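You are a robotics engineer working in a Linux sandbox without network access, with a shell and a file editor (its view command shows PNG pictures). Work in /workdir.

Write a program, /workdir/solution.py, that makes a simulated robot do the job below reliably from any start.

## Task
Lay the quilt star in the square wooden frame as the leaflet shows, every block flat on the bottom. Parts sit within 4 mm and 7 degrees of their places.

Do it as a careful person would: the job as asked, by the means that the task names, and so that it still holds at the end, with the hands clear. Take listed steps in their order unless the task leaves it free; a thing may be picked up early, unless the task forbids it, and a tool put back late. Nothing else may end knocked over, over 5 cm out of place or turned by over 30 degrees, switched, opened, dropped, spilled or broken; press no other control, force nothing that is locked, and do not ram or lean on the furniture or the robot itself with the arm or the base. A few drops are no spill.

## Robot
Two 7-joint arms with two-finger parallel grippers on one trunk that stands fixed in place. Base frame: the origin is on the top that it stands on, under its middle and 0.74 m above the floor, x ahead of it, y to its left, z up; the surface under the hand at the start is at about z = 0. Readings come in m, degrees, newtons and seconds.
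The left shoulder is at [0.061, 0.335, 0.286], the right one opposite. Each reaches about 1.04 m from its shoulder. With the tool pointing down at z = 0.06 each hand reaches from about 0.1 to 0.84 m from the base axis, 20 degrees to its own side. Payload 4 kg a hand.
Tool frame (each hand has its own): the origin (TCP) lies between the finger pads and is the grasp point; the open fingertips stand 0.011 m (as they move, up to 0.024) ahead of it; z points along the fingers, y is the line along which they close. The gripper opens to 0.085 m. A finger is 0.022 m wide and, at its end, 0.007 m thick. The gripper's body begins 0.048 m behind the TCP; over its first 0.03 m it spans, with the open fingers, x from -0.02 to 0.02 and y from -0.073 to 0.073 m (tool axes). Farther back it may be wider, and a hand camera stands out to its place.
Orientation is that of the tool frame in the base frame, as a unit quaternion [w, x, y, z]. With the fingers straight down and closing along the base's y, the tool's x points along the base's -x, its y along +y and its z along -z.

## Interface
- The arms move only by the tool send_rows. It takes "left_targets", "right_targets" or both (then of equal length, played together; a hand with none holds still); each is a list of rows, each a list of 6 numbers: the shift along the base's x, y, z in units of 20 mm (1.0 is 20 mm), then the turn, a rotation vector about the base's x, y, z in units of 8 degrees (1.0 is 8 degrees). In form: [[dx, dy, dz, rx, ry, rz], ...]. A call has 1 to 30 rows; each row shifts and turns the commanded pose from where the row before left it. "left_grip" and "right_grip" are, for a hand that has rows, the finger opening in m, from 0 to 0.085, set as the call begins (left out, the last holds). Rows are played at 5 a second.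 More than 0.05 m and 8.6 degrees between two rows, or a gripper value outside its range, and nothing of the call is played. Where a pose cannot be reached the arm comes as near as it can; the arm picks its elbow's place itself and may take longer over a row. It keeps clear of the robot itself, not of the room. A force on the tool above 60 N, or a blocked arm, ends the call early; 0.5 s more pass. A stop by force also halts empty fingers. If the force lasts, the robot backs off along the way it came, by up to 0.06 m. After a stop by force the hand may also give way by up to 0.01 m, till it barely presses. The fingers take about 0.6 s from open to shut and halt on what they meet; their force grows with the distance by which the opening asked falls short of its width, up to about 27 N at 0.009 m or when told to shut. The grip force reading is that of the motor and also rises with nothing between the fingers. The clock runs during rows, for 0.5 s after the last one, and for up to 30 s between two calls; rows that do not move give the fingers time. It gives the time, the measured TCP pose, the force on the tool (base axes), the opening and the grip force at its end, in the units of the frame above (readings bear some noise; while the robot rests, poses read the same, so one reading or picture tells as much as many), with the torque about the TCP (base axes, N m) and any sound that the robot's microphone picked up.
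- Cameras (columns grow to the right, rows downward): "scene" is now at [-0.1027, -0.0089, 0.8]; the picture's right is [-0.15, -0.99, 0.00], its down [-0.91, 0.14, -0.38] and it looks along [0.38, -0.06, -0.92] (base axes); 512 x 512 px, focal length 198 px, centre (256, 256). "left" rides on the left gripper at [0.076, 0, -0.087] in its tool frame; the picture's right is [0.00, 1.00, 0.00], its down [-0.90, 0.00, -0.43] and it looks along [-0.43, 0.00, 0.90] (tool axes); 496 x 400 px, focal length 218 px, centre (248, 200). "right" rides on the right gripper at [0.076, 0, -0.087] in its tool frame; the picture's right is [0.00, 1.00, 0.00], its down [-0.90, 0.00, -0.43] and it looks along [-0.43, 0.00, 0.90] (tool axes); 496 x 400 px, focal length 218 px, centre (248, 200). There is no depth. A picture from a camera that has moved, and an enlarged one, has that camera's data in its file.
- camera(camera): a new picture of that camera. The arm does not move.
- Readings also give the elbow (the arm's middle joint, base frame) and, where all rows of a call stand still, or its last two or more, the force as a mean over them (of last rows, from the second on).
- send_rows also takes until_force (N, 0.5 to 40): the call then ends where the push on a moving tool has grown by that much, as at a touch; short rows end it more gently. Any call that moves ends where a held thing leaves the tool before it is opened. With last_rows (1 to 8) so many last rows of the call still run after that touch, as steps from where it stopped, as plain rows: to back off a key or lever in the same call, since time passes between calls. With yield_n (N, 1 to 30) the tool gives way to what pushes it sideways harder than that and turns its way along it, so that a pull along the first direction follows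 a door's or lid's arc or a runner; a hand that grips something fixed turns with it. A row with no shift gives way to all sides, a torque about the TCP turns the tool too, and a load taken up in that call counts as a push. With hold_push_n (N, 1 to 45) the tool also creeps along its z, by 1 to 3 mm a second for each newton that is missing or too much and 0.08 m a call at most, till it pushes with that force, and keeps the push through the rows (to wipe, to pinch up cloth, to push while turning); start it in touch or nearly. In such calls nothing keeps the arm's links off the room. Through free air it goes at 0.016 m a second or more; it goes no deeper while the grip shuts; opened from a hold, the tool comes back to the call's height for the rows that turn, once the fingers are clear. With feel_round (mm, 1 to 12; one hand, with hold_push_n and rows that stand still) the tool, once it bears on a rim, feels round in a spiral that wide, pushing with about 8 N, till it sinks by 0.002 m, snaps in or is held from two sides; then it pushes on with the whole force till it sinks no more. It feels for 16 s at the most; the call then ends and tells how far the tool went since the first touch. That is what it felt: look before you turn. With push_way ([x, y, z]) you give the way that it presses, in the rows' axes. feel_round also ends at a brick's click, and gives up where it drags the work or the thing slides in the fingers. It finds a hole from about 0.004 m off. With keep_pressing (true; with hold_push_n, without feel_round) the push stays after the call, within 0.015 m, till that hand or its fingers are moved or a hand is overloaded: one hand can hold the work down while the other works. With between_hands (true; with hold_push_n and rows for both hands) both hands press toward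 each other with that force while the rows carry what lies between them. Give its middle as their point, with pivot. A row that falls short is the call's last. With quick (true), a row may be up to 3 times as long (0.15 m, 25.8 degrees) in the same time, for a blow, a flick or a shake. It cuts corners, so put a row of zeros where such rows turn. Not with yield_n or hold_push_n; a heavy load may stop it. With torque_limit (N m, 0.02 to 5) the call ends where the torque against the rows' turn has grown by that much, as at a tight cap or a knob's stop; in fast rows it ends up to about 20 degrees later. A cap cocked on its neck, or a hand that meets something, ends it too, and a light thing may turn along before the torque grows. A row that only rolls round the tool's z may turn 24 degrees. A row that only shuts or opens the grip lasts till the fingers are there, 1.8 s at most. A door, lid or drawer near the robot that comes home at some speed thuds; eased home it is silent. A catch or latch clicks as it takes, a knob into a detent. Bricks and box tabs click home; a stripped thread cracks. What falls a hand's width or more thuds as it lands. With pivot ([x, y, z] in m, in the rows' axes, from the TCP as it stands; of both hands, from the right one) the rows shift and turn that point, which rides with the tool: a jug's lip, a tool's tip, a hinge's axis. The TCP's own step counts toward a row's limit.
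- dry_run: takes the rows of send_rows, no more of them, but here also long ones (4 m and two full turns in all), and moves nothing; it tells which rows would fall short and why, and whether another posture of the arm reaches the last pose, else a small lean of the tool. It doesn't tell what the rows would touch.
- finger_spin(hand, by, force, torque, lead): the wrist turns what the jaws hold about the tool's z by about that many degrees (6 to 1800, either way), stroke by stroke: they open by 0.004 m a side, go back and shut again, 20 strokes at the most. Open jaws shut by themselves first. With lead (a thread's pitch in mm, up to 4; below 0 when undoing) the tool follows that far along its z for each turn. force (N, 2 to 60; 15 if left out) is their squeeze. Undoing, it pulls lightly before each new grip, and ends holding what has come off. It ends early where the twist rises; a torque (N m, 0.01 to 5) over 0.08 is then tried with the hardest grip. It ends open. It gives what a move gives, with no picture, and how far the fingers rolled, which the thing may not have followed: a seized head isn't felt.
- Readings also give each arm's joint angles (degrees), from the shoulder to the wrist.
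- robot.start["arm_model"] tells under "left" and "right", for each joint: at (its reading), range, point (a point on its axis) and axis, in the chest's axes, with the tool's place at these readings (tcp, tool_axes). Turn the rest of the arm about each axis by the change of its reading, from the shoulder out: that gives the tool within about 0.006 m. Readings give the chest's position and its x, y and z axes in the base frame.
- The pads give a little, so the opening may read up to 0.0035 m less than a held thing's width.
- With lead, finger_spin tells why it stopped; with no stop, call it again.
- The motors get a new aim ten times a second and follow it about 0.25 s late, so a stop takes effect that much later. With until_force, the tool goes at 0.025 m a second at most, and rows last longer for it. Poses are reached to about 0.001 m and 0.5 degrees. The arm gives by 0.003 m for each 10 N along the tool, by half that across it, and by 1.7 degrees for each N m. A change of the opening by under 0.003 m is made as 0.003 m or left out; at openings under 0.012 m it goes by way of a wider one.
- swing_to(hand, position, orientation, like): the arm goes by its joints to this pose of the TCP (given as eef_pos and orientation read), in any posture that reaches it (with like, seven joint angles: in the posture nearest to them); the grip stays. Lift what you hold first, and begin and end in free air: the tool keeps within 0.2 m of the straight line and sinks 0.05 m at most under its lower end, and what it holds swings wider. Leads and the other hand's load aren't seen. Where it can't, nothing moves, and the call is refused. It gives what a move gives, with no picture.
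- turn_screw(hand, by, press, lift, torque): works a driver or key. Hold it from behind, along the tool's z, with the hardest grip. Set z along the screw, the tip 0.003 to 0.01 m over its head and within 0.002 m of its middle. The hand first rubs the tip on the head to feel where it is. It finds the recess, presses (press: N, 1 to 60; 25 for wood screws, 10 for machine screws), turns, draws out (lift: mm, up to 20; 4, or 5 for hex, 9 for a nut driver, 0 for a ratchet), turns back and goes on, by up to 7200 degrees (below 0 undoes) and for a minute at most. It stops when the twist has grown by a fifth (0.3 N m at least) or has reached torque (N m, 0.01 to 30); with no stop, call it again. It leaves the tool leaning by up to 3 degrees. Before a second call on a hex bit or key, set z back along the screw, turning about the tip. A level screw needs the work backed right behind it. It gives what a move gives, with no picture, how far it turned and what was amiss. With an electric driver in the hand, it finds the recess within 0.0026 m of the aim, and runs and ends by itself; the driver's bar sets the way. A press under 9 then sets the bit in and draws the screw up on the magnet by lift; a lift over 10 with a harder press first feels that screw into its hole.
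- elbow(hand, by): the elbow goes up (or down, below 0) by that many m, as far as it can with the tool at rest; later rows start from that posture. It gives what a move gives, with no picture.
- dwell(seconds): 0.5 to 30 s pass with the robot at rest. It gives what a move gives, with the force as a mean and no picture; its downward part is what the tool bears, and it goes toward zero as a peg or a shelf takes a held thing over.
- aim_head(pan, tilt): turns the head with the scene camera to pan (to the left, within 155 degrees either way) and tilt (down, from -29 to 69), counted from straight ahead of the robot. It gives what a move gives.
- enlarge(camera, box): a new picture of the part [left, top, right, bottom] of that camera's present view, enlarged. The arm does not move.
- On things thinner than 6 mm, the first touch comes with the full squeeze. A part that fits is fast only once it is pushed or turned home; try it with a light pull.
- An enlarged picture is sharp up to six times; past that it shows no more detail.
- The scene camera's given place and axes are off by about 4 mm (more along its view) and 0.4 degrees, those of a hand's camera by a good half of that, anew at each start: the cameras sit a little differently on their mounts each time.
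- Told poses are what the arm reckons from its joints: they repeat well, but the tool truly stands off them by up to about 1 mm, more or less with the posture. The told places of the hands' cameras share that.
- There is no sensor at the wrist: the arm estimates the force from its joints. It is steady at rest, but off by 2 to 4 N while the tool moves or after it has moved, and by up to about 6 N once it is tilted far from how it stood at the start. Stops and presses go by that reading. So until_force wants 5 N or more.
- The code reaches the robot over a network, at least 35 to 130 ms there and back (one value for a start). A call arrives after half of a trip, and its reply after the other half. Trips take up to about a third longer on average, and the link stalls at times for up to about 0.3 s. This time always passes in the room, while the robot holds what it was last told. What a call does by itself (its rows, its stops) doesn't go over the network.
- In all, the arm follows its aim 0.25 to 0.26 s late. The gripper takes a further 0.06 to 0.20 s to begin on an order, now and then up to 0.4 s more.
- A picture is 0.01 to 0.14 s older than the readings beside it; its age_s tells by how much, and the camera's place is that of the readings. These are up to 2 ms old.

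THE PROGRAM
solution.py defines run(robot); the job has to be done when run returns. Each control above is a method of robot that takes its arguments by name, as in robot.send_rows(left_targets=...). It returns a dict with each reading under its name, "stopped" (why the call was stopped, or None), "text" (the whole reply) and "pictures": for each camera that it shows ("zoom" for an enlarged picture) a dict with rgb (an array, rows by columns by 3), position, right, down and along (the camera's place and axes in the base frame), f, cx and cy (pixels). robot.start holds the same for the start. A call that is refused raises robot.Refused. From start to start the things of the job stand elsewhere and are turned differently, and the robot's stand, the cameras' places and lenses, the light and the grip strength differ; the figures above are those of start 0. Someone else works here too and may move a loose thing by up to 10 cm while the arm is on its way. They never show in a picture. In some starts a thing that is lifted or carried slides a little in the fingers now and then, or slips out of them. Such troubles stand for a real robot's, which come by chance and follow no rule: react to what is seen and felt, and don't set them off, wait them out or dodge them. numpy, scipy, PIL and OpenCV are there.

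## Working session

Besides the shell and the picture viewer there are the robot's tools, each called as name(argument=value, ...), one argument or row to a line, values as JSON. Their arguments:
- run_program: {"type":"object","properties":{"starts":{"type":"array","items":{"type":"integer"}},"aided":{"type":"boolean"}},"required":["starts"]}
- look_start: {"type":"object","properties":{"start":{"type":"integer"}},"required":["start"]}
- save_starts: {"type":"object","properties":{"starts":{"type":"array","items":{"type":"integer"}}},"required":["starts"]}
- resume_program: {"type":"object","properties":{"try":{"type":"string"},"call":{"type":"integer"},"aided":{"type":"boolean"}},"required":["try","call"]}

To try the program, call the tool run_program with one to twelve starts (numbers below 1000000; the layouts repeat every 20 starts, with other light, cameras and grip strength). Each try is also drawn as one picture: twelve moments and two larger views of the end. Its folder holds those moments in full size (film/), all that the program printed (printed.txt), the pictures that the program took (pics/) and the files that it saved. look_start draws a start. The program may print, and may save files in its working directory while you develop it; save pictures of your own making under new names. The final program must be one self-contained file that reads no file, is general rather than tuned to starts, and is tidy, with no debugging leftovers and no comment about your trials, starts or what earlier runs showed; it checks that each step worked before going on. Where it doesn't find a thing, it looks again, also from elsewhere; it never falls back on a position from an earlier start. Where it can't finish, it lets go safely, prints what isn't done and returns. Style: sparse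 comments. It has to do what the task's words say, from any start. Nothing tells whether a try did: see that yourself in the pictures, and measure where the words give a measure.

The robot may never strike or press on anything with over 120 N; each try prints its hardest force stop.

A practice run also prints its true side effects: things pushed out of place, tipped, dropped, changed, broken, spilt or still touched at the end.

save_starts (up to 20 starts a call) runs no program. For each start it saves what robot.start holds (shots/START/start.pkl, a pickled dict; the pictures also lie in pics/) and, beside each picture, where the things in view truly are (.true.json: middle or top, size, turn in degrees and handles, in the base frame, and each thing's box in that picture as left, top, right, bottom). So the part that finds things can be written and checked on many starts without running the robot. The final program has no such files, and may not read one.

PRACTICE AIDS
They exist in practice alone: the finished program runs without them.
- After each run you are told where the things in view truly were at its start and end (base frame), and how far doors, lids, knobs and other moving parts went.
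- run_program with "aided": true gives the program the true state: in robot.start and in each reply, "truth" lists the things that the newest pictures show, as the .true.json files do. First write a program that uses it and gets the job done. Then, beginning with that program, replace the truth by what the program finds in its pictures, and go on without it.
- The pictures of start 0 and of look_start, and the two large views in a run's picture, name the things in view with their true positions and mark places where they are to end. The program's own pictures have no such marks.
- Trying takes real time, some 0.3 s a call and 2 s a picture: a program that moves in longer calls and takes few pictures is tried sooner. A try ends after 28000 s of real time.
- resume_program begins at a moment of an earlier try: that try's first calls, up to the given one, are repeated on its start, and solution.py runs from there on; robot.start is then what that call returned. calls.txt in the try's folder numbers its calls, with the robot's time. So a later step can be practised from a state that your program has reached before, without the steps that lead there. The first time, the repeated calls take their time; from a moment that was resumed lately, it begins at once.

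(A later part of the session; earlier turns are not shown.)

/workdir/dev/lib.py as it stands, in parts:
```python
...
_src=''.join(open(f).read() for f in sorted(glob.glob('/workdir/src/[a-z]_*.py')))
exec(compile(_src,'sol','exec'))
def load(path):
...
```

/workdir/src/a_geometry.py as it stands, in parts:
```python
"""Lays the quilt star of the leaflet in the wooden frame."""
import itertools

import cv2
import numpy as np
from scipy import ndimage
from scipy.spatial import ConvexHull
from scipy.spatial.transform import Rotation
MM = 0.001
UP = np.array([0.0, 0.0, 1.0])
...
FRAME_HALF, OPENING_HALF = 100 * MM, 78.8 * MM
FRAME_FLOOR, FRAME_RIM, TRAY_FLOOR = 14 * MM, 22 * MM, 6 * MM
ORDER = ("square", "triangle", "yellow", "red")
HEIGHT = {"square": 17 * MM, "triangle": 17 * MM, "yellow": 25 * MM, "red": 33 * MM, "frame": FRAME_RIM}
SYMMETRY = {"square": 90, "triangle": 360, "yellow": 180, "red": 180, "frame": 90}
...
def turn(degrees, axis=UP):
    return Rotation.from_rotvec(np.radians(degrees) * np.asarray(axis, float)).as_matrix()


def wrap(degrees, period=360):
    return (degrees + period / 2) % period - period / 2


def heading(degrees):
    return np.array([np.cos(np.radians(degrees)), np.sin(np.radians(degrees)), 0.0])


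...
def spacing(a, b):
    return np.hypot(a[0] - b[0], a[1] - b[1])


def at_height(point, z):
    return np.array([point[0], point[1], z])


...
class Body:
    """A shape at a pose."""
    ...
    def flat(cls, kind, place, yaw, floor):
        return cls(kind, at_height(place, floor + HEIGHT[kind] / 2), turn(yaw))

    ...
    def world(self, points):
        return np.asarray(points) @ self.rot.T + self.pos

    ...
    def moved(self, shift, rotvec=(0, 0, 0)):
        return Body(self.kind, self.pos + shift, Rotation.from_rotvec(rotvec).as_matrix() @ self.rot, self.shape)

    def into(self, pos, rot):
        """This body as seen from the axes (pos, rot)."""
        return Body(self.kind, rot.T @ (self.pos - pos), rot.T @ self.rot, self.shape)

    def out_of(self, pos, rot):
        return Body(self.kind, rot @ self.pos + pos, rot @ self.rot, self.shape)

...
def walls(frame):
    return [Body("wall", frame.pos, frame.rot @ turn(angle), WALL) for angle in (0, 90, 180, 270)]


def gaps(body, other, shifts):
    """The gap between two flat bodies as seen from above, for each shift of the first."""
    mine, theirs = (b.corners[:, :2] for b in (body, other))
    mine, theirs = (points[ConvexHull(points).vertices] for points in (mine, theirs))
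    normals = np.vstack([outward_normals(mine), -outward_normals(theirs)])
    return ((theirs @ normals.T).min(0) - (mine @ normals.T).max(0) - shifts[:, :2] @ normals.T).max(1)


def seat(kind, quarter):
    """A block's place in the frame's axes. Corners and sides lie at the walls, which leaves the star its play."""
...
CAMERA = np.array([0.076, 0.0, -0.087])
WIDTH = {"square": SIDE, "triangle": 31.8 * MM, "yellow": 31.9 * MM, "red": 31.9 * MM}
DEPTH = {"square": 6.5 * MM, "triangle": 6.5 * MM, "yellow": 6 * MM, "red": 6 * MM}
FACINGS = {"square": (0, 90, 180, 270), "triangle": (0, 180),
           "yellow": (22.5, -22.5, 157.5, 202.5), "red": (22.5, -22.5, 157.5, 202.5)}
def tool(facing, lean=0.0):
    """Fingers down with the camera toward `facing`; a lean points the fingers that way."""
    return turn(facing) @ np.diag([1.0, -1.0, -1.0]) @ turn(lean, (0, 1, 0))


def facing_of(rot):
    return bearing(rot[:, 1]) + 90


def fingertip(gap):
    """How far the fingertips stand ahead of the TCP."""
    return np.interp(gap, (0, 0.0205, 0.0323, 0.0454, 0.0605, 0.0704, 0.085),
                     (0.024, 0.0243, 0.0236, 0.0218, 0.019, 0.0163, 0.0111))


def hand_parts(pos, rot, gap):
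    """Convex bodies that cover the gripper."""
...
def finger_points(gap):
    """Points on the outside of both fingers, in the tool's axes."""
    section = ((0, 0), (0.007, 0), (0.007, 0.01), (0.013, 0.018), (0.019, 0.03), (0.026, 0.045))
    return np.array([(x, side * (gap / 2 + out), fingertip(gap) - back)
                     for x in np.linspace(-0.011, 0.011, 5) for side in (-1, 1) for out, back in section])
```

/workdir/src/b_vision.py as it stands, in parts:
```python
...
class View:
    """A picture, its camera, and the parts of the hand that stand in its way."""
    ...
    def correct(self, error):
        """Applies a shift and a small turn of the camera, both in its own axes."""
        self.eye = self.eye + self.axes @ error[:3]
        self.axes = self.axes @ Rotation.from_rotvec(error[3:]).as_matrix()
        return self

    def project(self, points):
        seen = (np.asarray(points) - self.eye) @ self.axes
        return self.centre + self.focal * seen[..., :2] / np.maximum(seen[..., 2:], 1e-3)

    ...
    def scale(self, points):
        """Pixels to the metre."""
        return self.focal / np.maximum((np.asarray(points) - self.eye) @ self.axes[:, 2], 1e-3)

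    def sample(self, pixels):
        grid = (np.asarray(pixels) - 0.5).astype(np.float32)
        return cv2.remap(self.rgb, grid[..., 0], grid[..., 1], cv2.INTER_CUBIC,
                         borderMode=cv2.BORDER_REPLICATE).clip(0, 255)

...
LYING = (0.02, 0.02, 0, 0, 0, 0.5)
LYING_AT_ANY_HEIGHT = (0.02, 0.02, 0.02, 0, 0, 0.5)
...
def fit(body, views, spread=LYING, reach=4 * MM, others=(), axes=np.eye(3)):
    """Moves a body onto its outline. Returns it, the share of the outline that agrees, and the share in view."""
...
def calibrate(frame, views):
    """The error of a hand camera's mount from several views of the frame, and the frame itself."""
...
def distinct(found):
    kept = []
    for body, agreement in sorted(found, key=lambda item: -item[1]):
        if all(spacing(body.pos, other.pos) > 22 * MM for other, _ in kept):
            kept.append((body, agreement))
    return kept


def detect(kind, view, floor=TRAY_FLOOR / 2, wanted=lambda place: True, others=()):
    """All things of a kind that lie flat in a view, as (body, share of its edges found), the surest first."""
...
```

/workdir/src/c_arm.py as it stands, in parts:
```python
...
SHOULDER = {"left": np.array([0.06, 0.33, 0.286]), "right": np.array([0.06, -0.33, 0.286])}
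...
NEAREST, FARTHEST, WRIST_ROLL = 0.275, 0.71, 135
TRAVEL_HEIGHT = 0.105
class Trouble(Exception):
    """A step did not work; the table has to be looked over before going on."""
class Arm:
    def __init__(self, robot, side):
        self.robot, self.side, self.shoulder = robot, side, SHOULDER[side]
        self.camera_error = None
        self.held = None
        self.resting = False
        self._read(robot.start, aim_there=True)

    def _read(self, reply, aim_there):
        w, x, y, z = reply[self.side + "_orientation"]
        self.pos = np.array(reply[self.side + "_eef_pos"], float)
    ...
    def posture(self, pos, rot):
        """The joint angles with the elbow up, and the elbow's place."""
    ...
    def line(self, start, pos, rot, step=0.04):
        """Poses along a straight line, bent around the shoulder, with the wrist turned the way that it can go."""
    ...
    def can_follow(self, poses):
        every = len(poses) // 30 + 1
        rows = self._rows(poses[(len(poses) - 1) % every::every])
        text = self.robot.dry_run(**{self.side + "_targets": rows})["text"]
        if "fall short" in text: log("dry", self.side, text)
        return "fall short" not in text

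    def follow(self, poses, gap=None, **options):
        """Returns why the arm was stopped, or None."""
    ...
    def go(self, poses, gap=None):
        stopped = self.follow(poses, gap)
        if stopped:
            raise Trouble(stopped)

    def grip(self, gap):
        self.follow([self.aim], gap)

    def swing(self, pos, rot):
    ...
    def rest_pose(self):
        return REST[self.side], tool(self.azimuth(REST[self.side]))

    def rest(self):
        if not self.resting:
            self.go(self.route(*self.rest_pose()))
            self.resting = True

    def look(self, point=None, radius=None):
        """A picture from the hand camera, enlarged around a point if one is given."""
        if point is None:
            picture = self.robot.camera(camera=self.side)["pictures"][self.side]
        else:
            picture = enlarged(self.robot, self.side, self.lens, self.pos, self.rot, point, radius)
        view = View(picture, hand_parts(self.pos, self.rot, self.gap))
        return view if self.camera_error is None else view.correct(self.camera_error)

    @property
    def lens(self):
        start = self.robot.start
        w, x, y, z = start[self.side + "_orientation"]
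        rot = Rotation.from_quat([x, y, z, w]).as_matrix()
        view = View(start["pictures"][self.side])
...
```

View /tmp/m.png

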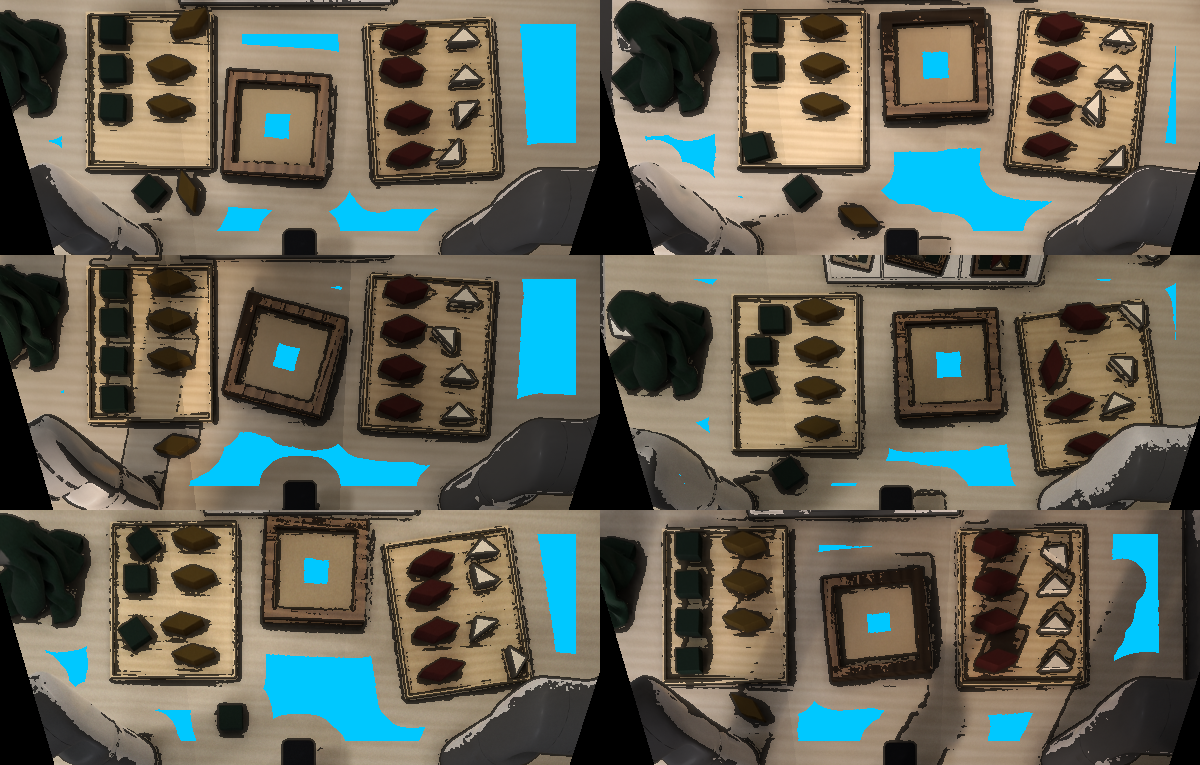

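```bash
cd /workdir && python3 - <<'EOF'
s=open('src/c_arm.py').read()
s=s[:s.index('    def look(self, point=None')]
s+='''    def look(self, point=None, radius=None):
        """A picture from the hand camera, enlarged around a point if one is given."""
        if point is None:
            picture = self.robot.camera(camera=self.side)["pictures"][self.side]
        else:
            box = self.lens.box(self.rot.T @ (point - self.pos), radius)
            picture = self.robot.enlarge(camera=self.side, box=box)["pictures"]["zoom"]
        view = View(picture, hand_parts(self.pos, self.rot, self.gap))
        return view if self.camera_error is None else view.correct(self.camera_error)

    @property
    def load(self):
        return self.held.out_of(self.pos, self.rot)
'''
s=s.replace('''        self._read(robot.start, aim_there=True)
''','''        self._read(robot.start, aim_there=True)
        self.lens = View(robot.start["pictures"][side])
        self.lens.eye, self.lens.axes = self.rot.T @ (self.lens.eye - self.pos), self.rot.T @ self.lens.axes
''')
open('src/c_arm.py','w').write(s)
s=open('src/b_vision.py').read()
s=s.replace('''    def sample(self, pixels):''','''    def box(self, point, radius):
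        half = np.minimum(radius * self.scale(point) * self.size / self.size[1], self.size / 2)
        middle = np.clip(self.project(point), half, self.size - half)
        return [int(round(edge)) for edge in (*(middle - half), *(middle + half))]

    def sample(self, pixels):''')
s+='''

def bare_spots(views):
    """Places on the table or in a tray, as rows of x, y and the radius of plain wood around them."""
    cell = 2 * MM
    xs, ys = np.arange(0.05, 0.56, cell), np.arange(-0.6, 0.6, cell)
    grid = np.stack([*np.meshgrid(xs, ys, indexing="ij"), np.full((len(xs), len(ys)), TRAY_FLOOR / 2)], -1)
    plain = np.zeros(grid.shape[:2], bool)
    for view in views:
        pixels = view.project(grid)
        logs = cv2.GaussianBlur(np.log(view.sample(pixels) + 6), (0, 0), 0.8)
        warm, gold = logs[..., 0] - logs[..., 1], logs[..., 1] - logs[..., 2]
        plain |= (((pixels > 4) & (pixels < view.size - 4)).all(-1) & (np.hypot(*np.gradient(logs[..., 2])) < 0.05)
                  & (warm > 0.02) & (warm < 0.35) & (gold > 0.04) & (gold < 0.5))
    radius = ndimage.distance_transform_edt(np.pad(plain, 1))[1:-1, 1:-1] * cell
    spots = np.dstack([grid[..., :2], radius])[::6, ::6].reshape(-1, 3)
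    return spots[spots[:, 2] > 25 * MM]
'''
open('src/b_vision.py','w').write(s)
s=open('src/a_geometry.py').read()
s=s.replace("from scipy.spatial import ConvexHull","from scipy.optimize import linear_sum_assignment\nfrom scipy.spatial import ConvexHull").replace("import itertools\n","import itertools\nfrom collections import namedtuple\n")
open('src/a_geometry.py','w').write(s)
EOF
cat > src/d_job.py <<'EOF'


# ---------------------------------------------------------------- the job

CARRY_FOOT = 56 * MM
LEANS = (10, -10, 20, -20, 30, 38, 45)
BY_WAY_OF_A_REGRIP = 25.0

Grasp = namedtuple("Grasp", "cost arm block facing lean pos rot opening")


def grasp_pose(block, facing, lean):
    kind, slant = block.kind, np.sin(np.radians(lean))
    depth = min(DEPTH[kind] + 10 * MM * abs(slant), HEIGHT[kind] - 3.5 * MM - 11 * MM * abs(slant))
    tip = 11 * MM * slant * heading(facing) + (HEIGHT[kind] / 2 - depth) * UP
    rot = tool(facing, lean)
    return block.world(tip - fingertip(WIDTH[kind]) * rot[:, 2]), block.rot @ rot


def tool_for(held, target):
    """The tool's pose that brings a held block to a target."""
    rot = target.rot @ held.rot.T
    return target.pos - rot @ held.pos, rot


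def offset(body, goal):
    return spacing(body.pos, goal.pos), abs(wrap(body.yaw - goal.yaw, SYMMETRY[body.kind]))


def way_down(goal, obstacles):
    """(shift, height) pairs: at each level, the shift that is farthest from what begins there. Last, the seat."""
    steps = np.arange(-16, 17) * 0.25 * MM
    shifts = np.array([(x, y, 0) for x in steps for y in steps])
    sizes = np.linalg.norm(shifts, axis=1)
    near = [(round(body.top - goal.foot, 3), gaps(goal, body, shifts)) for body in obstacles]
    near = [(level, gap) for level, gap in near if gap.min() < 3 * MM]
    stages = []
    for level in sorted({level for level, _ in near}, reverse=True):
        room = np.min([gap + (1 * MM if top > level else 0) for top, gap in near if top >= level], axis=0)
        stages.append((shifts[np.argmax(np.minimum(room, 2.5 * MM) - 0.1 * sizes)], level + 3 * MM))
    room = np.min([gap for _, gap in near], axis=0)
    enough = 0.0 if goal.kind in ("square", "triangle") else 0.5 * MM
    return stages + [(shifts[np.argmax(np.minimum(room, enough) - 0.2 * sizes)], 3 * MM)]


class Quilt:
    def __init__(self, robot):
        self.robot = robot
        self.arms = [Arm(robot, side) for side in SHOULDER]
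        self.frame = None
        self.laid = {}
        self.loose = []
        self.spots = np.zeros((0, 3))
        self.failures = []
        self.head_view = None
        self.head_shift = np.zeros(3)

    # What is where

    def in_place(self):
        return [body.out_of(self.frame.pos, self.frame.rot) for body in self.laid.values()]

    def bodies(self, without=None):
        return [body for body in self.loose if body is not without] + self.in_place() + walls(self.frame)

    def open_quarters(self, kind):
        return [quarter for quarter in range(4) if (kind, quarter) not in self.laid]

    def over_frame(self, point, margin=0.0):
        return np.abs(self.frame.local(point)[:2]).max() < FRAME_HALF + margin

    def set_frame(self, frame):
        turns = 0 if self.frame is None else round(wrap(self.frame.yaw - frame.yaw) / 90)
        self.frame = Body("frame", frame.pos, turn(frame.yaw + 90 * turns))

    def survey(self):
        """Finds the frame and the loose blocks with the head camera."""
        for arm in sorted(self.arms, key=lambda arm: arm.resting):
            arm.rest()
        if self.head_view is None:
            self.robot.aim_head(pan=0, tilt=62)
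            self.head_view = View(self.robot.camera(camera="scene")["pictures"]["scene"])
        views = []
        for y in (0.3, -0.03, -0.36):
            box = self.head_view.box(np.array([0.3, y, 0]), 0.27)
            views.append(View(self.robot.enlarge(camera="scene", box=box)["pictures"]["zoom"]))
            views[-1].eye += self.head_shift
        frames = distinct([item for view in views for item in detect("frame", view, 0.0, others=self.in_place() if self.frame else ())])
        log("survey frames", [(b.pos * 1e3, round(b.yaw, 1), round(q, 2)) for b, q in frames])
        if frames:
            self.set_frame(Body.flat("frame", frames[0][0].pos, frames[0][0].yaw, 0.0))
        elif self.frame is None:
            raise Trouble("the frame was not found")
        self.loose = []
        for kind in ORDER:
            self.note(kind, [item for view in views for item in detect(kind, view)])
        self.spots = bare_spots(views)

    def note(self, kind, found):
        """Adds the surest finds that are not known yet, up to four of the kind in all."""
        for body, sureness in distinct(found):
            known = [other for other in self.loose + self.in_place() if other.kind == kind]
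            if len(known) < 4 and sureness > 0.7 and all(spacing(body.pos, other.pos) > 22 * MM for other in known):
                self.loose.append(body)
                log("   noted", kind, body.pos * 1e3, round(body.yaw, 1), round(sureness, 2))

    def search(self, kind):
        """Looks with the hand cameras at what the head cannot see."""
        for arm in self.arms[::1 if kind in ("square", "yellow") else -1]:
            side = np.sign(arm.shoulder[1])
            for x, y, facing in ((0.35, 0.40, 100), (0.34, 0.36, -90), (0.25, 0.1, -110), (0.42, 0.25, 0)):
                self.make_way(arm)
                route = arm.route(np.array([x, side * y, 0.19]), tool(side * facing, 15))
                if not arm.can_follow(route):
                    continue
                arm.go(route, 0.085)
                self.note(kind, detect(kind, arm.look(), others=self.bodies()))
                if any(body.kind == kind for body in self.loose):
                    return
        raise Trouble(f"a {kind} block was not found")

    def measure_frame(self, view, also=()):
        others = self.in_place() + self.loose + list(also)
        level = Body.flat("frame", self.frame.pos, self.frame.yaw, 0.0)
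        spread = (0.01, 0.01, 0.001, 0, 0, 0.1)
        frame, agreement, in_view = fit(level, [view], spread, 6 * MM, others)
        log("  frame", (frame.pos - level.pos) * 1e3, round(wrap(frame.yaw - level.yaw), 2), round(agreement, 2), round(in_view, 2))
        if agreement < 0.7:
            raise Trouble("the frame is not where it was")
        self.set_frame(frame)

    def overlook(self, arm, facing, height):
        """Takes the camera over the frame."""
        pos = at_height(self.frame.pos - 0.025 * heading(facing), height)
        pos += max(0, NEAREST - spacing(pos, arm.shoulder)) * heading(arm.azimuth(pos))
        arm.go(arm.route(pos, tool(facing)))

    def make_way(self, arm):
        """Rests the other arm, and sees to it that this one's camera is calibrated."""
        for other in self.arms:
            if other is not arm:
                other.rest()
        if arm.camera_error is not None:
            return
        views = []
        for angle, height in ((-90, 0.2), (0, 0.16), (90, 0.2)):
            self.overlook(arm, arm.azimuth(self.frame.pos) + angle * np.sign(-arm.shoulder[1]), height)
            views.append(arm.look(self.frame.pos, 0.15))
        arm.camera_error, frame = calibrate(Body.flat("frame", self.frame.pos, self.frame.yaw, 0.0), views)
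        if arm.camera_error is None:
            raise Trouble("the frame is not where it was")
        shift = frame.pos - self.frame.pos
        log("calibrated", arm.side, arm.camera_error * 1e3, shift * 1e3)
        if not self.head_shift.any():
            self.head_shift = shift
            self.loose = [body.moved(shift) for body in self.loose]
            self.spots[:, :2] += shift[:2]
        self.set_frame(frame)

    def inspect(self, arm):
        """Measures all that lies in the frame; a block off its place counts as loose again."""
        azimuth = arm.azimuth(self.frame.pos)
        self.overlook(arm, azimuth + np.clip(wrap(facing_of(arm.rot) - azimuth), -100, 100), 0.16)
        view = arm.look(self.frame.pos, 0.135)
        self.measure_frame(view)
        for key in list(self.laid):
            before = self.laid.pop(key).out_of(self.frame.pos, self.frame.rot)
            body, agreement, in_view = fit(before, [view], (0.002, 0.002, 0, 0, 0, 0.05), 3 * MM, self.bodies())
            local = body.into(self.frame.pos, self.frame.rot)
            distance, angle = offset(local, seat(*key))
            log("   seen", key, (local.pos - seat(*key).pos)[:2] @ turn(90 * key[1])[:2, :2] * 1e3, round(wrap(local.yaw - seat(*key).yaw, SYMMETRY[key[0]]), 1), round(agreement, 2), round(in_view, 2))
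            if agreement < 0.5 and in_view > 0.15:
                raise Trouble(f"a {key[0]} block has left its place")
            if distance < 2.5 * MM and angle < 4:
                self.laid[key] = local
            else:
                self.loose.append(body)

    # Choosing

    def strain(self, arm, pos, rot):
        """The arm's own strain, plus what has failed here before and nearness to the leaflet behind the things."""
        cost = arm.strain(pos, rot)
        if np.isfinite(cost):
            cost += sum(15 for a, p, r in self.failures
                        if a is arm and spacing(p, pos) < 15 * MM and np.trace(r.T @ rot) > 2.98)
            cost += max(0, (pos + rot @ CAMERA)[0] - 0.535) * 60
        return cost

    def opening_for(self, block, pos, rot, others):
        """The finger opening that keeps best clear of the block and its neighbours, and by how much."""
        others = [body for body in others if spacing(body.pos, pos) < 0.06 + body.shape.radius + 0.02 * (body.kind == "wall")]
        best = (-np.inf, 0.0)
        for spare in (5 * MM, 3.5 * MM, 2 * MM):
            opening = WIDTH[block.kind] + 2 * spare
            points = finger_points(opening) @ rot.T + pos
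            room = min([spare] + [body.distance(points).min() for body in others])
            if room > best[0] + 0.3 * MM:
                best = (room, opening)
        return best[::-1]

    def grasps(self, block, leans=(0,), original=None):
        others = self.bodies(without=original or block)
        found = []
        for facing, lean in itertools.product(FACINGS[block.kind], leans):
            pos, rot = grasp_pose(block, facing, lean)
            costs = [(self.strain(arm, pos, rot), arm) for arm in self.arms]
            costs = [(cost, arm) for cost, arm in costs if np.isfinite(cost)]
            if costs:
                opening, room = self.opening_for(block, pos, rot, others)
                tight = max(0, 3.5 - room / MM) * 0.5 + min(3, max(0, 1.0 - room / MM)) * 12
                found += [Grasp(cost + tight + abs(lean) / 10 + 0.7 * arm.resting, arm, block, facing, lean, pos, rot, opening)
                          for cost, arm in costs]
        return sorted(found, key=lambda grasp: grasp.cost)

    def best_turn(self, arm, held, quarter):
        """The easiest of the block's equal turns on its seat, as (cost, goal in the frame's axes)."""
        place = seat(held.kind, quarter)
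        goals = [place.moved(0, np.radians(angle) * UP) for angle in range(0, 360, SYMMETRY[held.kind])]
        costs = [self.strain(arm, *tool_for(held, goal.out_of(self.frame.pos, self.frame.rot))) for goal in goals]
        return min(costs), goals[int(np.argmin(costs))]

    def direct_ways(self, block, quarters, original=None):
        """For each quarter, the cheapest (cost, grasp) that takes the block there in one go."""
        grasps = self.grasps(block, original=original) if block.tilt < 5 else []
        ways = []
        for quarter in quarters:
            options = [(grasp.cost + self.best_turn(grasp.arm, block.into(grasp.pos, grasp.rot), quarter)[0], grasp)
                       for grasp in grasps]
            ways.append(min([(BY_WAY_OF_A_REGRIP, None)] + options, key=lambda way: way[0]))
        return ways

    def choose(self, kind):
        """The next block, its grasp and its quarter; no grasp if it has to be set aside first."""
        quarters = self.open_quarters(kind)
        blocks = [body for body in self.loose if body.kind == kind]
        strays = [body for body in self.loose if self.over_frame(body.pos, 5 * MM)]
        if strays:
            blocks = [max(strays, key=lambda body: body.top)]
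            if blocks[0].kind != kind:
                return blocks[0], None, None
        ways = [self.direct_ways(block, quarters) for block in blocks]
        if strays:
            for column, quarter in enumerate(quarters):
                place = seat(kind, quarter).out_of(self.frame.pos, self.frame.rot)
                ways[0][column] = (ways[0][column][0] + 30 * spacing(place.pos, blocks[0].pos), ways[0][column][1])
        costs = np.array([[cost for cost, _ in row] for row in ways])
        row, column = min(zip(*linear_sum_assignment(costs)), key=lambda pair: costs[pair])
        log("choose", kind, blocks[row].pos * 1e3, round(blocks[row].yaw), quarters[column], costs.round(1).tolist())
        return blocks[row], ways[row][column][1], quarters[column]

    # Taking

    def find_again(self, arm, block):
        """Measures a block from above it; it may have been moved."""
        view = arm.look(block.pos, 0.07)
        others = self.bodies(without=block)
        body, agreement, in_view = fit(block, [view], LYING_AT_ANY_HEIGHT, 6 * MM, others)
        log("  look", (body.pos - block.pos) * 1e3, round(wrap(body.yaw - block.yaw), 1), "foot", round(body.foot * 1e3, 1), round(agreement, 2), round(in_view, 2))
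        if agreement < 0.75 or in_view < 0.5:
            def free(place):
                return spacing(place, block.pos) < 0.13 and all(
                    spacing(place, other.pos) > 20 * MM for other in others if other.kind == block.kind)

            view = arm.look()
            found = [item for item in detect(block.kind, view, block.foot, free, others) if item[1] > 0.7]
            if not found:
                raise Trouble(f"a {block.kind} block is not where it was")
            body = fit(found[0][0], [view], LYING_AT_ANY_HEIGHT, 3 * MM, others)[0]
            log("  found again", body.pos * 1e3, round(body.yaw, 1), found[0][1])
        floor = min((0.0, TRAY_FLOOR, FRAME_FLOOR)[::1], key=lambda z: abs(z - body.foot))
        if abs(floor - body.foot) < 3 * MM:
            body = Body.flat(block.kind, body.pos + (body.pos - view.eye) * (floor - body.foot) / (body.pos - view.eye)[2], body.yaw, floor)
            body = fit(body, [view], LYING, 2 * MM, others)[0]
        yaw = block.yaw + wrap(body.yaw - block.yaw, SYMMETRY[block.kind])
        body = Body(block.kind, body.pos, turn(yaw - body.yaw) @ body.rot)
        self.loose = [body if other is block else other for other in self.loose]
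        return body

    def fail(self, arm, pos, rot, why):
        self.failures.append((arm, pos, rot))
        log("FAIL", arm.side, pos * 1e3, round(facing_of(rot)), why)

    def take(self, grasp):
        """Returns whether the block is in the hand; if not, the choice has to be made anew."""
        arm = grasp.arm
        self.make_way(arm)
        grasp = grasp._replace(block=min((body for body in self.loose if body.kind == grasp.block.kind),
                                         key=lambda body: spacing(body.pos, grasp.block.pos)))
        pos, rot = grasp_pose(grasp.block, grasp.facing, grasp.lean)
        log("take", arm.side, pos * 1e3, round(facing_of(rot)), "lean", grasp.lean, "cost", round(grasp.cost, 1), "open", grasp.opening)
        route = arm.route(pos + 35 * MM * UP, rot)
        if not arm.can_follow(route + arm.line(route[-1], pos, rot)):
            self.fail(arm, pos, rot, "out of reach")
            return False
        arm.go(route, grasp.opening)
        block = self.find_again(arm, grasp.block)
        if spacing(block.pos, grasp.block.pos) > 15 * MM or abs(wrap(block.yaw - grasp.block.yaw)) > 8:
            return False
        pos, rot = grasp_pose(block, grasp.facing, grasp.lean)
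        opening, _ = self.opening_for(block, pos, rot, self.bodies(without=block))
        over = (pos + (DEPTH[block.kind] + 8 * MM + 11 * MM * abs(np.sin(np.radians(grasp.lean)))) * UP, rot)
        arm.go(arm.line(arm.aim, *over, 0.008) + [over], opening)
        stopped = arm.follow(arm.line(over, pos, rot, 0.004), until_force=8)
        if stopped and arm.pos[2] > pos[2] + 2 * MM:
            self.fail(arm, pos, rot, stopped)
            raise Trouble("the fingers met something")
        arm.grip(0.0)
        if abs(arm.gap - WIDTH[block.kind]) > 2.5 * MM:
            self.fail(arm, pos, rot, arm.gap)
            raise Trouble("the grip missed")
        held = block.into(arm.pos, arm.rot)
        arm.held = Body(block.kind, held.pos * (1, 0, 1), block.into(pos, rot).rot)
        self.loose = [other for other in self.loose if other is not block]
        return True

    # Carrying and laying

    def carry_route(self, arm, target):
        height = max(arm.aim[0][2] - arm.held.out_of(*arm.aim).foot, tool_for(arm.held, target)[0][2] - target.foot)
        return arm.route(*tool_for(arm.held, target), height + CARRY_FOOT, 0.03)

    def measure_held(self, arm):
        """Finds how the block sits between the fingers; returns whether it still sits as it was taken."""
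        before = arm.load
        view = arm.look(before.pos, 0.046)
        body, agreement, _ = fit(before, [view], (3 * MM, 0.3 * MM, 0.5 * MM, 0.003, 0.005, 0.01), 3 * MM, axes=arm.rot)
        log("  held", arm.rot.T @ (body.pos - before.pos) * 1e3, arm.rot.T @ Rotation.from_matrix(body.rot @ before.rot.T).as_rotvec(degrees=True), round(agreement, 2))
        if agreement < 0.8:
            body, agreement, _ = fit(before, [view], (0.01, 0.5 * MM, 0.01, 0.02, 0.3, 0.02), 10 * MM, axes=arm.rot)
            log("  SLID", arm.rot.T @ (body.pos - before.pos) * 1e3, arm.rot.T @ Rotation.from_matrix(body.rot @ before.rot.T).as_rotvec(degrees=True), round(agreement, 2))
        if agreement < 0.6:
            raise Trouble("the block in the hand was not made out")
        arm.held = body.into(arm.pos, arm.rot)

    def release(self, arm):
        arm.grip(arm.gap + 7 * MM)
        arm.held = None
        arm.go(arm.line(arm.aim, arm.aim[0] + 20 * MM * UP, arm.aim[1], 0.007))

    def lay(self, arm, quarter):
        kind = arm.held.kind
        _, goal = self.best_turn(arm, arm.held, quarter)
        clear = max([body.top for body in self.laid.values()] + [FRAME_RIM / 2]) - goal.foot + 8 * MM
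        stages = way_down(goal, list(self.laid.values()) + walls(Body("frame", np.zeros(3), np.eye(3))))
        log("lay", kind, quarter, [((s[:2] @ turn(90 * quarter)[:2, :2] * 1e3).round(2).tolist(), round(h * 1e3)) for s, h in stages])

        def at(shift, height):
            return goal.moved(shift + height * UP).out_of(self.frame.pos, self.frame.rot)

        route = self.carry_route(arm, at(stages[0][0], clear))
        if not arm.can_follow(route):
            self.fail(arm, *route[-1], "out of reach")
            raise Trouble("the place is out of reach")
        arm.go(route)
        for attempt in range(4):
            self.measure_held(arm)
            self.measure_frame(arm.look(), [arm.load])
            nudge = 0.8 * MM * heading(goal.yaw + 90 + 180 * attempt) * (attempt > 1)
            poses = [tool_for(arm.held, at(stages[0][0] + nudge, clear))]
            arm.go(arm.line(arm.aim, *poses[0], 0.01) + poses)
            previous = stages[0][0]
            for shift, height in stages:
                poses += arm.line(poses[-1], *tool_for(arm.held, at(previous + nudge, height)), 0.003)
                if shift is not previous:
                    poses += arm.line(poses[-1], *tool_for(arm.held, at(shift + nudge, height)), 0.002)
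                    poses.append(poses[-1])
                previous = shift
            poses += arm.line(poses[-1], *tool_for(arm.held, at(previous, -2.5 * MM)), 0.0013)
            stopped = arm.follow(poses[1:], until_force=7 + 2 * attempt)
            local = arm.load.into(self.frame.pos, self.frame.rot)
            log("  down", (local.pos - goal.pos) @ turn(90 * quarter) * 1e3, round(wrap(local.yaw - goal.yaw), 2), stopped)
            if arm.gap < WIDTH[kind] - 4 * MM:
                raise Trouble("the block slipped out")
            if local.pos[2] - goal.pos[2] < 2 * MM:
                self.laid[kind, quarter] = Body(kind, at_height(local.pos, goal.pos[2]), turn(local.yaw))
                self.release(arm)
                self.inspect(arm)
                return
            up = at_height(arm.aim[0], poses[0][0][2])
            arm.go(arm.line(arm.aim, up, arm.aim[1], 0.006))
        self.fail(arm, *poses[0], "does not go in")
        raise Trouble("a block does not go in")

    def set_aside(self, arm):
        """Puts the held block down where it is easy to take again."""
        block = arm.load
        kind, radius = block.kind, block.shape.radius
        spots = []
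        for x, y, bare in self.spots:
            place = np.array([x, y, 0.015])
            room = min([bare - radius] + [body.distance(place) - radius - 8 * MM for body in self.bodies()])
            if room > -6 * MM and not self.over_frame(place, radius) and 0.2 < spacing(place, arm.shoulder) < 0.68:
                spots.append((max(0, 8 * MM - room) * 500 + 3 * spacing(place, block.pos), place))
        options = []
        for (cost, place), yaw in itertools.product(sorted(spots, key=lambda spot: spot[0])[:240:2], range(0, 360, 30)):
            target = Body.flat(kind, place, block.yaw + yaw, TRAY_FLOOR)
            cost += self.strain(arm, *tool_for(arm.held, target))
            if np.isfinite(cost):
                options.append((cost, target))
        quarters = self.open_quarters(kind)
        options = sorted(options, key=lambda option: option[0])
        options = options[:20] + options[20::max(1, len(options) // 60)]
        options = [(cost + min(way[0] for way in self.direct_ways(target, quarters)), target) for cost, target in options]
        for cost, target in sorted(options, key=lambda option: option[0])[:20]:
            route = self.carry_route(arm, target.moved(8 * MM * UP))
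            if arm.can_follow(route):
                break
        else:
            raise Trouble("there is no free spot")
        log("aside", target.pos * 1e3, round(target.yaw), round(cost, 1), len(spots), len(options))
        arm.go(route)
        arm.follow(arm.line(arm.aim, arm.aim[0] - 18 * MM * UP, arm.aim[1], 0.002), until_force=6)
        block = arm.load
        self.loose.append(Body.flat(kind, block.pos, block.yaw, max(block.foot, 0.0)))
        self.release(arm)

    # The whole

    def step(self, kind):
        if not any(body.kind == kind for body in self.loose):
            self.search(kind)
        block, grasp, quarter = self.choose(kind)
        if grasp:
            if self.take(grasp):
                self.lay(grasp.arm, quarter)
            return
        self.survey()
        block = min(self.loose + [block], key=lambda body: (body is block or body.kind != block.kind, spacing(body.pos, block.pos)))
        grasps = self.grasps(block, (0,) + LEANS)
        if not grasps:
            raise Trouble(f"a {block.kind} block is out of reach")
        if self.take(grasps[0]):
            self.set_aside(grasps[0].arm)

    def unfold(self):
        """Brings both arms low and into the elbow-up posture."""
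        for arm in self.arms:
            inward = max(0, arm.pos[0] - 0.38) * heading(arm.azimuth(arm.pos))
            arm.go(arm.line(arm.aim, at_height(arm.pos - inward, min(arm.pos[2], 0.21)), arm.rot))
        for arm in self.arms[::-1] + self.arms:
            if not arm.resting:
                arm.resting = arm.swing(*arm.rest_pose())

    def recover(self):
        for arm in self.arms:
            if arm.held is not None and arm.gap > WIDTH[arm.held.kind] - 4 * MM:
                self.set_aside(arm)
            arm.held = None
            if not arm.resting and arm.pos[2] < TRAVEL_HEIGHT:
                arm.grip(min(arm.gap + 7 * MM, 0.085))
        self.survey()

    def work(self):
        self.unfold()
        troubles, lost = 0, True
        for _ in range(80):
            kind = next((kind for kind in ORDER if self.open_quarters(kind)), None)
            if kind is None or troubles > 5:
                break
            try:
                if lost:
                    self.recover()
                    lost = False
                self.step(kind)
            except Trouble as trouble:
                log("TROUBLE", trouble)
                troubles, lost = troubles + 1, True
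        for arm in self.arms:
            arm.rest()


def run(robot):
    log(start=robot)
    quilt = Quilt(robot)
    quilt.work()
    print(f"{len(quilt.laid)} of 16 blocks are in their places.")
EOF
cat > dev/devlog.py <<'EOF'


def log(*items, start=None):
    np.set_printoptions(precision=2, suppress=True, linewidth=250)
    def text(v):
        if isinstance(v, (list, tuple)):
            return "(" + ",".join(text(i) for i in v) + ")"
        if isinstance(v, (float, np.floating)):
            return f"{v:.4g}"
        if isinstance(v, np.ndarray):
            return "[" + " ".join(f"{i:.1f}" for i in v.ravel()) + "]"
        return str(v)
    with open("log.txt", "a") as f:
        print(*map(text, items), file=f)
EOF
cat > dev/build.py <<'EOF'
import glob, re, sys
src=''.join(open(f).read() for f in sorted(glob.glob('/workdir/src/[a-z]_*.py')))
if len(sys.argv)>1 and sys.argv[1]=='final':
    src=''.join(l for l in src.splitlines(True) if not re.match(r'\s*(if .*: )?log\(',l))
else:
    src+=open('/workdir/dev/devlog.py').read()
    for extra in sys.argv[1:]: src+=open(extra).read()
compile(src,'solution.py','exec')
open('/workdir/solution.py','w').write(src)
print(len(src.splitlines()),'lines')
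EOF
sed -i 's/^exec(compile(_src/def log(*a,**k): pass\nexec(compile(_src/' dev/lib.py
python3 dev/build.py && python3 -m pyflakes solution.py 2>&1 | head
```

```text
1227 lines
python3.13: No module named pyflakes
```

run_program(
  starts=[1,3],
)

```text
start 1: the program ran to its end; ended at 597 s after 355 calls; force stops 0; side effects: none; picture: runs/009_start1/film.png
truly, at the start (base frame, m): square wooden frame middle [0.302, 0.046, 0.011], turned 176.0 degrees; square block middle [0.174, 0.296, 0.009], turned -133.0 degrees; square block middle [0.337, 0.366, 0.015], turned -93.0 degrees; square block middle [0.413, 0.366, 0.015], turned -89.0 degrees; square block middle [0.489, 0.366, 0.015], turned -92.0 degrees; triangle block middle [0.239, -0.303, 0.015], turned 139.0 degrees; triangle block middle [0.331, -0.319, 0.015], turned -40.0 degrees; triangle block middle [0.398, -0.324, 0.015], turned -86.0 degrees; triangle block middle [0.474, -0.32, 0.015], turned -89.0 degrees; yellow diamond block middle [0.172, 0.22, 0.013], turned -165.0 degrees; yellow diamond block middle [0.337, 0.253, 0.019], turned -93.0 degrees; yellow diamond block middle [0.413, 0.253, 0.019], turned -89.0 degrees; yellow diamond block middle [0.499, 0.214, 0.019], turned -56.0 degrees; red diamond block middle [0.24, -0.216, 0.023], turned -85.0 degrees; red diamond block middle [0.316, -0.212, 0.023], turned -90.0 degrees; red diamond block middle [0.405, -0.2, 0.023], turned 80.0 degrees
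truly, at the end (base frame, m): square wooden frame middle [0.302, 0.045, 0.011], turned 176.0 degrees; square block middle [0.242, -0.007, 0.023], turned -4.0 degrees; square block middle [0.249, 0.105, 0.023], turned 176.0 degrees; square block middle [0.36, 0.098, 0.023], turned -93.0 degrees; square block middle [0.354, -0.014, 0.023], turned 176.0 degrees; triangle block middle [0.365, 0.042, 0.023], turned 86.0 degrees; triangle block middle [0.297, -0.017, 0.023], turned -4.0 degrees; triangle block middle [0.239, 0.05, 0.023], turned -94.0 degrees; triangle block middle [0.306, 0.108, 0.023], turned 177.0 degrees; yellow diamond block middle [0.261, 0.033, 0.027], turned -161.0 degrees; yellow diamond block middle [0.344, 0.06, 0.027], turned -161.0 degrees; yellow diamond block middle [0.287, 0.086, 0.027], turned -71.0 degrees; yellow diamond block middle [0.316, 0.003, 0.027], turned -71.0 degrees; red diamond block middle [0.283, 0.008, 0.031], turned -116.0 degrees; red diamond block middle [0.263, 0.064, 0.031], turned -26.0 degrees; red diamond block middle [0.32, 0.084, 0.031], turned 64.0 degrees
16 of 16 blocks are in their places.

start 3: the program crashed; ended at 429 s after 255 calls; force stops 0; side effects: none; picture: runs/009_start3/film.png
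truly, at the start (base frame, m): square wooden frame middle [0.418, -0.064, 0.011], turned 93.0 degrees; square block middle [0.172, 0.2, 0.009], turned 130.0 degrees; square block middle [0.255, 0.287, 0.015], turned 105.0 degrees; square block middle [0.413, 0.266, 0.015], turned -89.0 degrees; square block middle [0.489, 0.266, 0.015], turned -92.0 degrees; triangle block middle [0.225, -0.42, 0.015], turned 135.0 degrees; triangle block middle [0.331, -0.369, 0.015], turned -1.0 degrees; triangle block middle [0.396, -0.414, 0.015], turned -95.0 degrees; triangle block middle [0.471, -0.422, 0.015], turned -98.0 degrees; yellow diamond block middle [0.12, 0.084, 0.013], turned -113.0 degrees; yellow diamond block middle [0.337, 0.153, 0.019], turned -93.0 degrees; yellow diamond block middle [0.413, 0.153, 0.019], turned -89.0 degrees; yellow diamond block middle [0.489, 0.153, 0.019], turned -92.0 degrees; red diamond block middle [0.257, -0.282, 0.023], turned -94.0 degrees; red diamond block middle [0.333, -0.29, 0.023], turned -99.0 degrees; red diamond block middle [0.408, -0.297, 0.023], turned -95.0 degrees
truly, at the end (base frame, m): square wooden frame middle [0.418, -0.063, 0.011], turned 93.0 degrees; square block middle [0.36, -0.01, 0.023], turned -177.0 degrees; square block middle [0.366, -0.122, 0.023], turned 93.0 degrees; square block middle [0.472, -0.005, 0.023], turned -177.0 degrees; square block middle [0.477, -0.117, 0.023], turned -87.0 degrees; triangle block middle [0.42, -0.126, 0.023], turned 3.0 degrees; triangle block middle [0.417, 0.0, 0.023], turned -177.0 degrees; triangle block middle [0.481, -0.063, 0.023], turned 93.0 degrees; triangle block middle [0.356, -0.067, 0.023], turned -87.0 degrees; yellow diamond block middle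 [0.12, 0.084, 0.013], turned -113.0 degrees; yellow diamond block middle [0.337, 0.153, 0.019], turned -93.0 degrees; yellow diamond block middle [0.46, -0.046, 0.027], turned -154.0 degrees; yellow diamond block middle [0.489, 0.153, 0.019], turned -92.0 degrees; red diamond block middle [0.257, -0.282, 0.023], turned -94.0 degrees; red diamond block middle [0.333, -0.29, 0.023], turned -99.0 degrees; red diamond block middle [0.408, -0.297, 0.023], turned -95.0 degrees
Traceback (most recent call last):
  File "solution.py", line 1212, in run
    quilt.work()
    ~~~~~~~~~~^^
  File "solution.py", line 1201, in work
    self.step(kind)
    ~~~~~~~~~^^^^^^
  File "solution.py", line 1169, in step
    if self.take(grasps[0]):
       ~~~~~~~~~^^^^^^^^^^^
  File "solution.py", line 1024, in take
    grasp = grasp._replace(block=min((body for body in self.loose if body.kind == grasp.block.kind),
                                 ~~~^^^^^^^^^^^^^^^^^^^^^^^^^^^^^^^^^^^^^^^^^^^^^^^^^^^^^^^^^^^^^^^^
ValueError: min() iterable argument is empty
```

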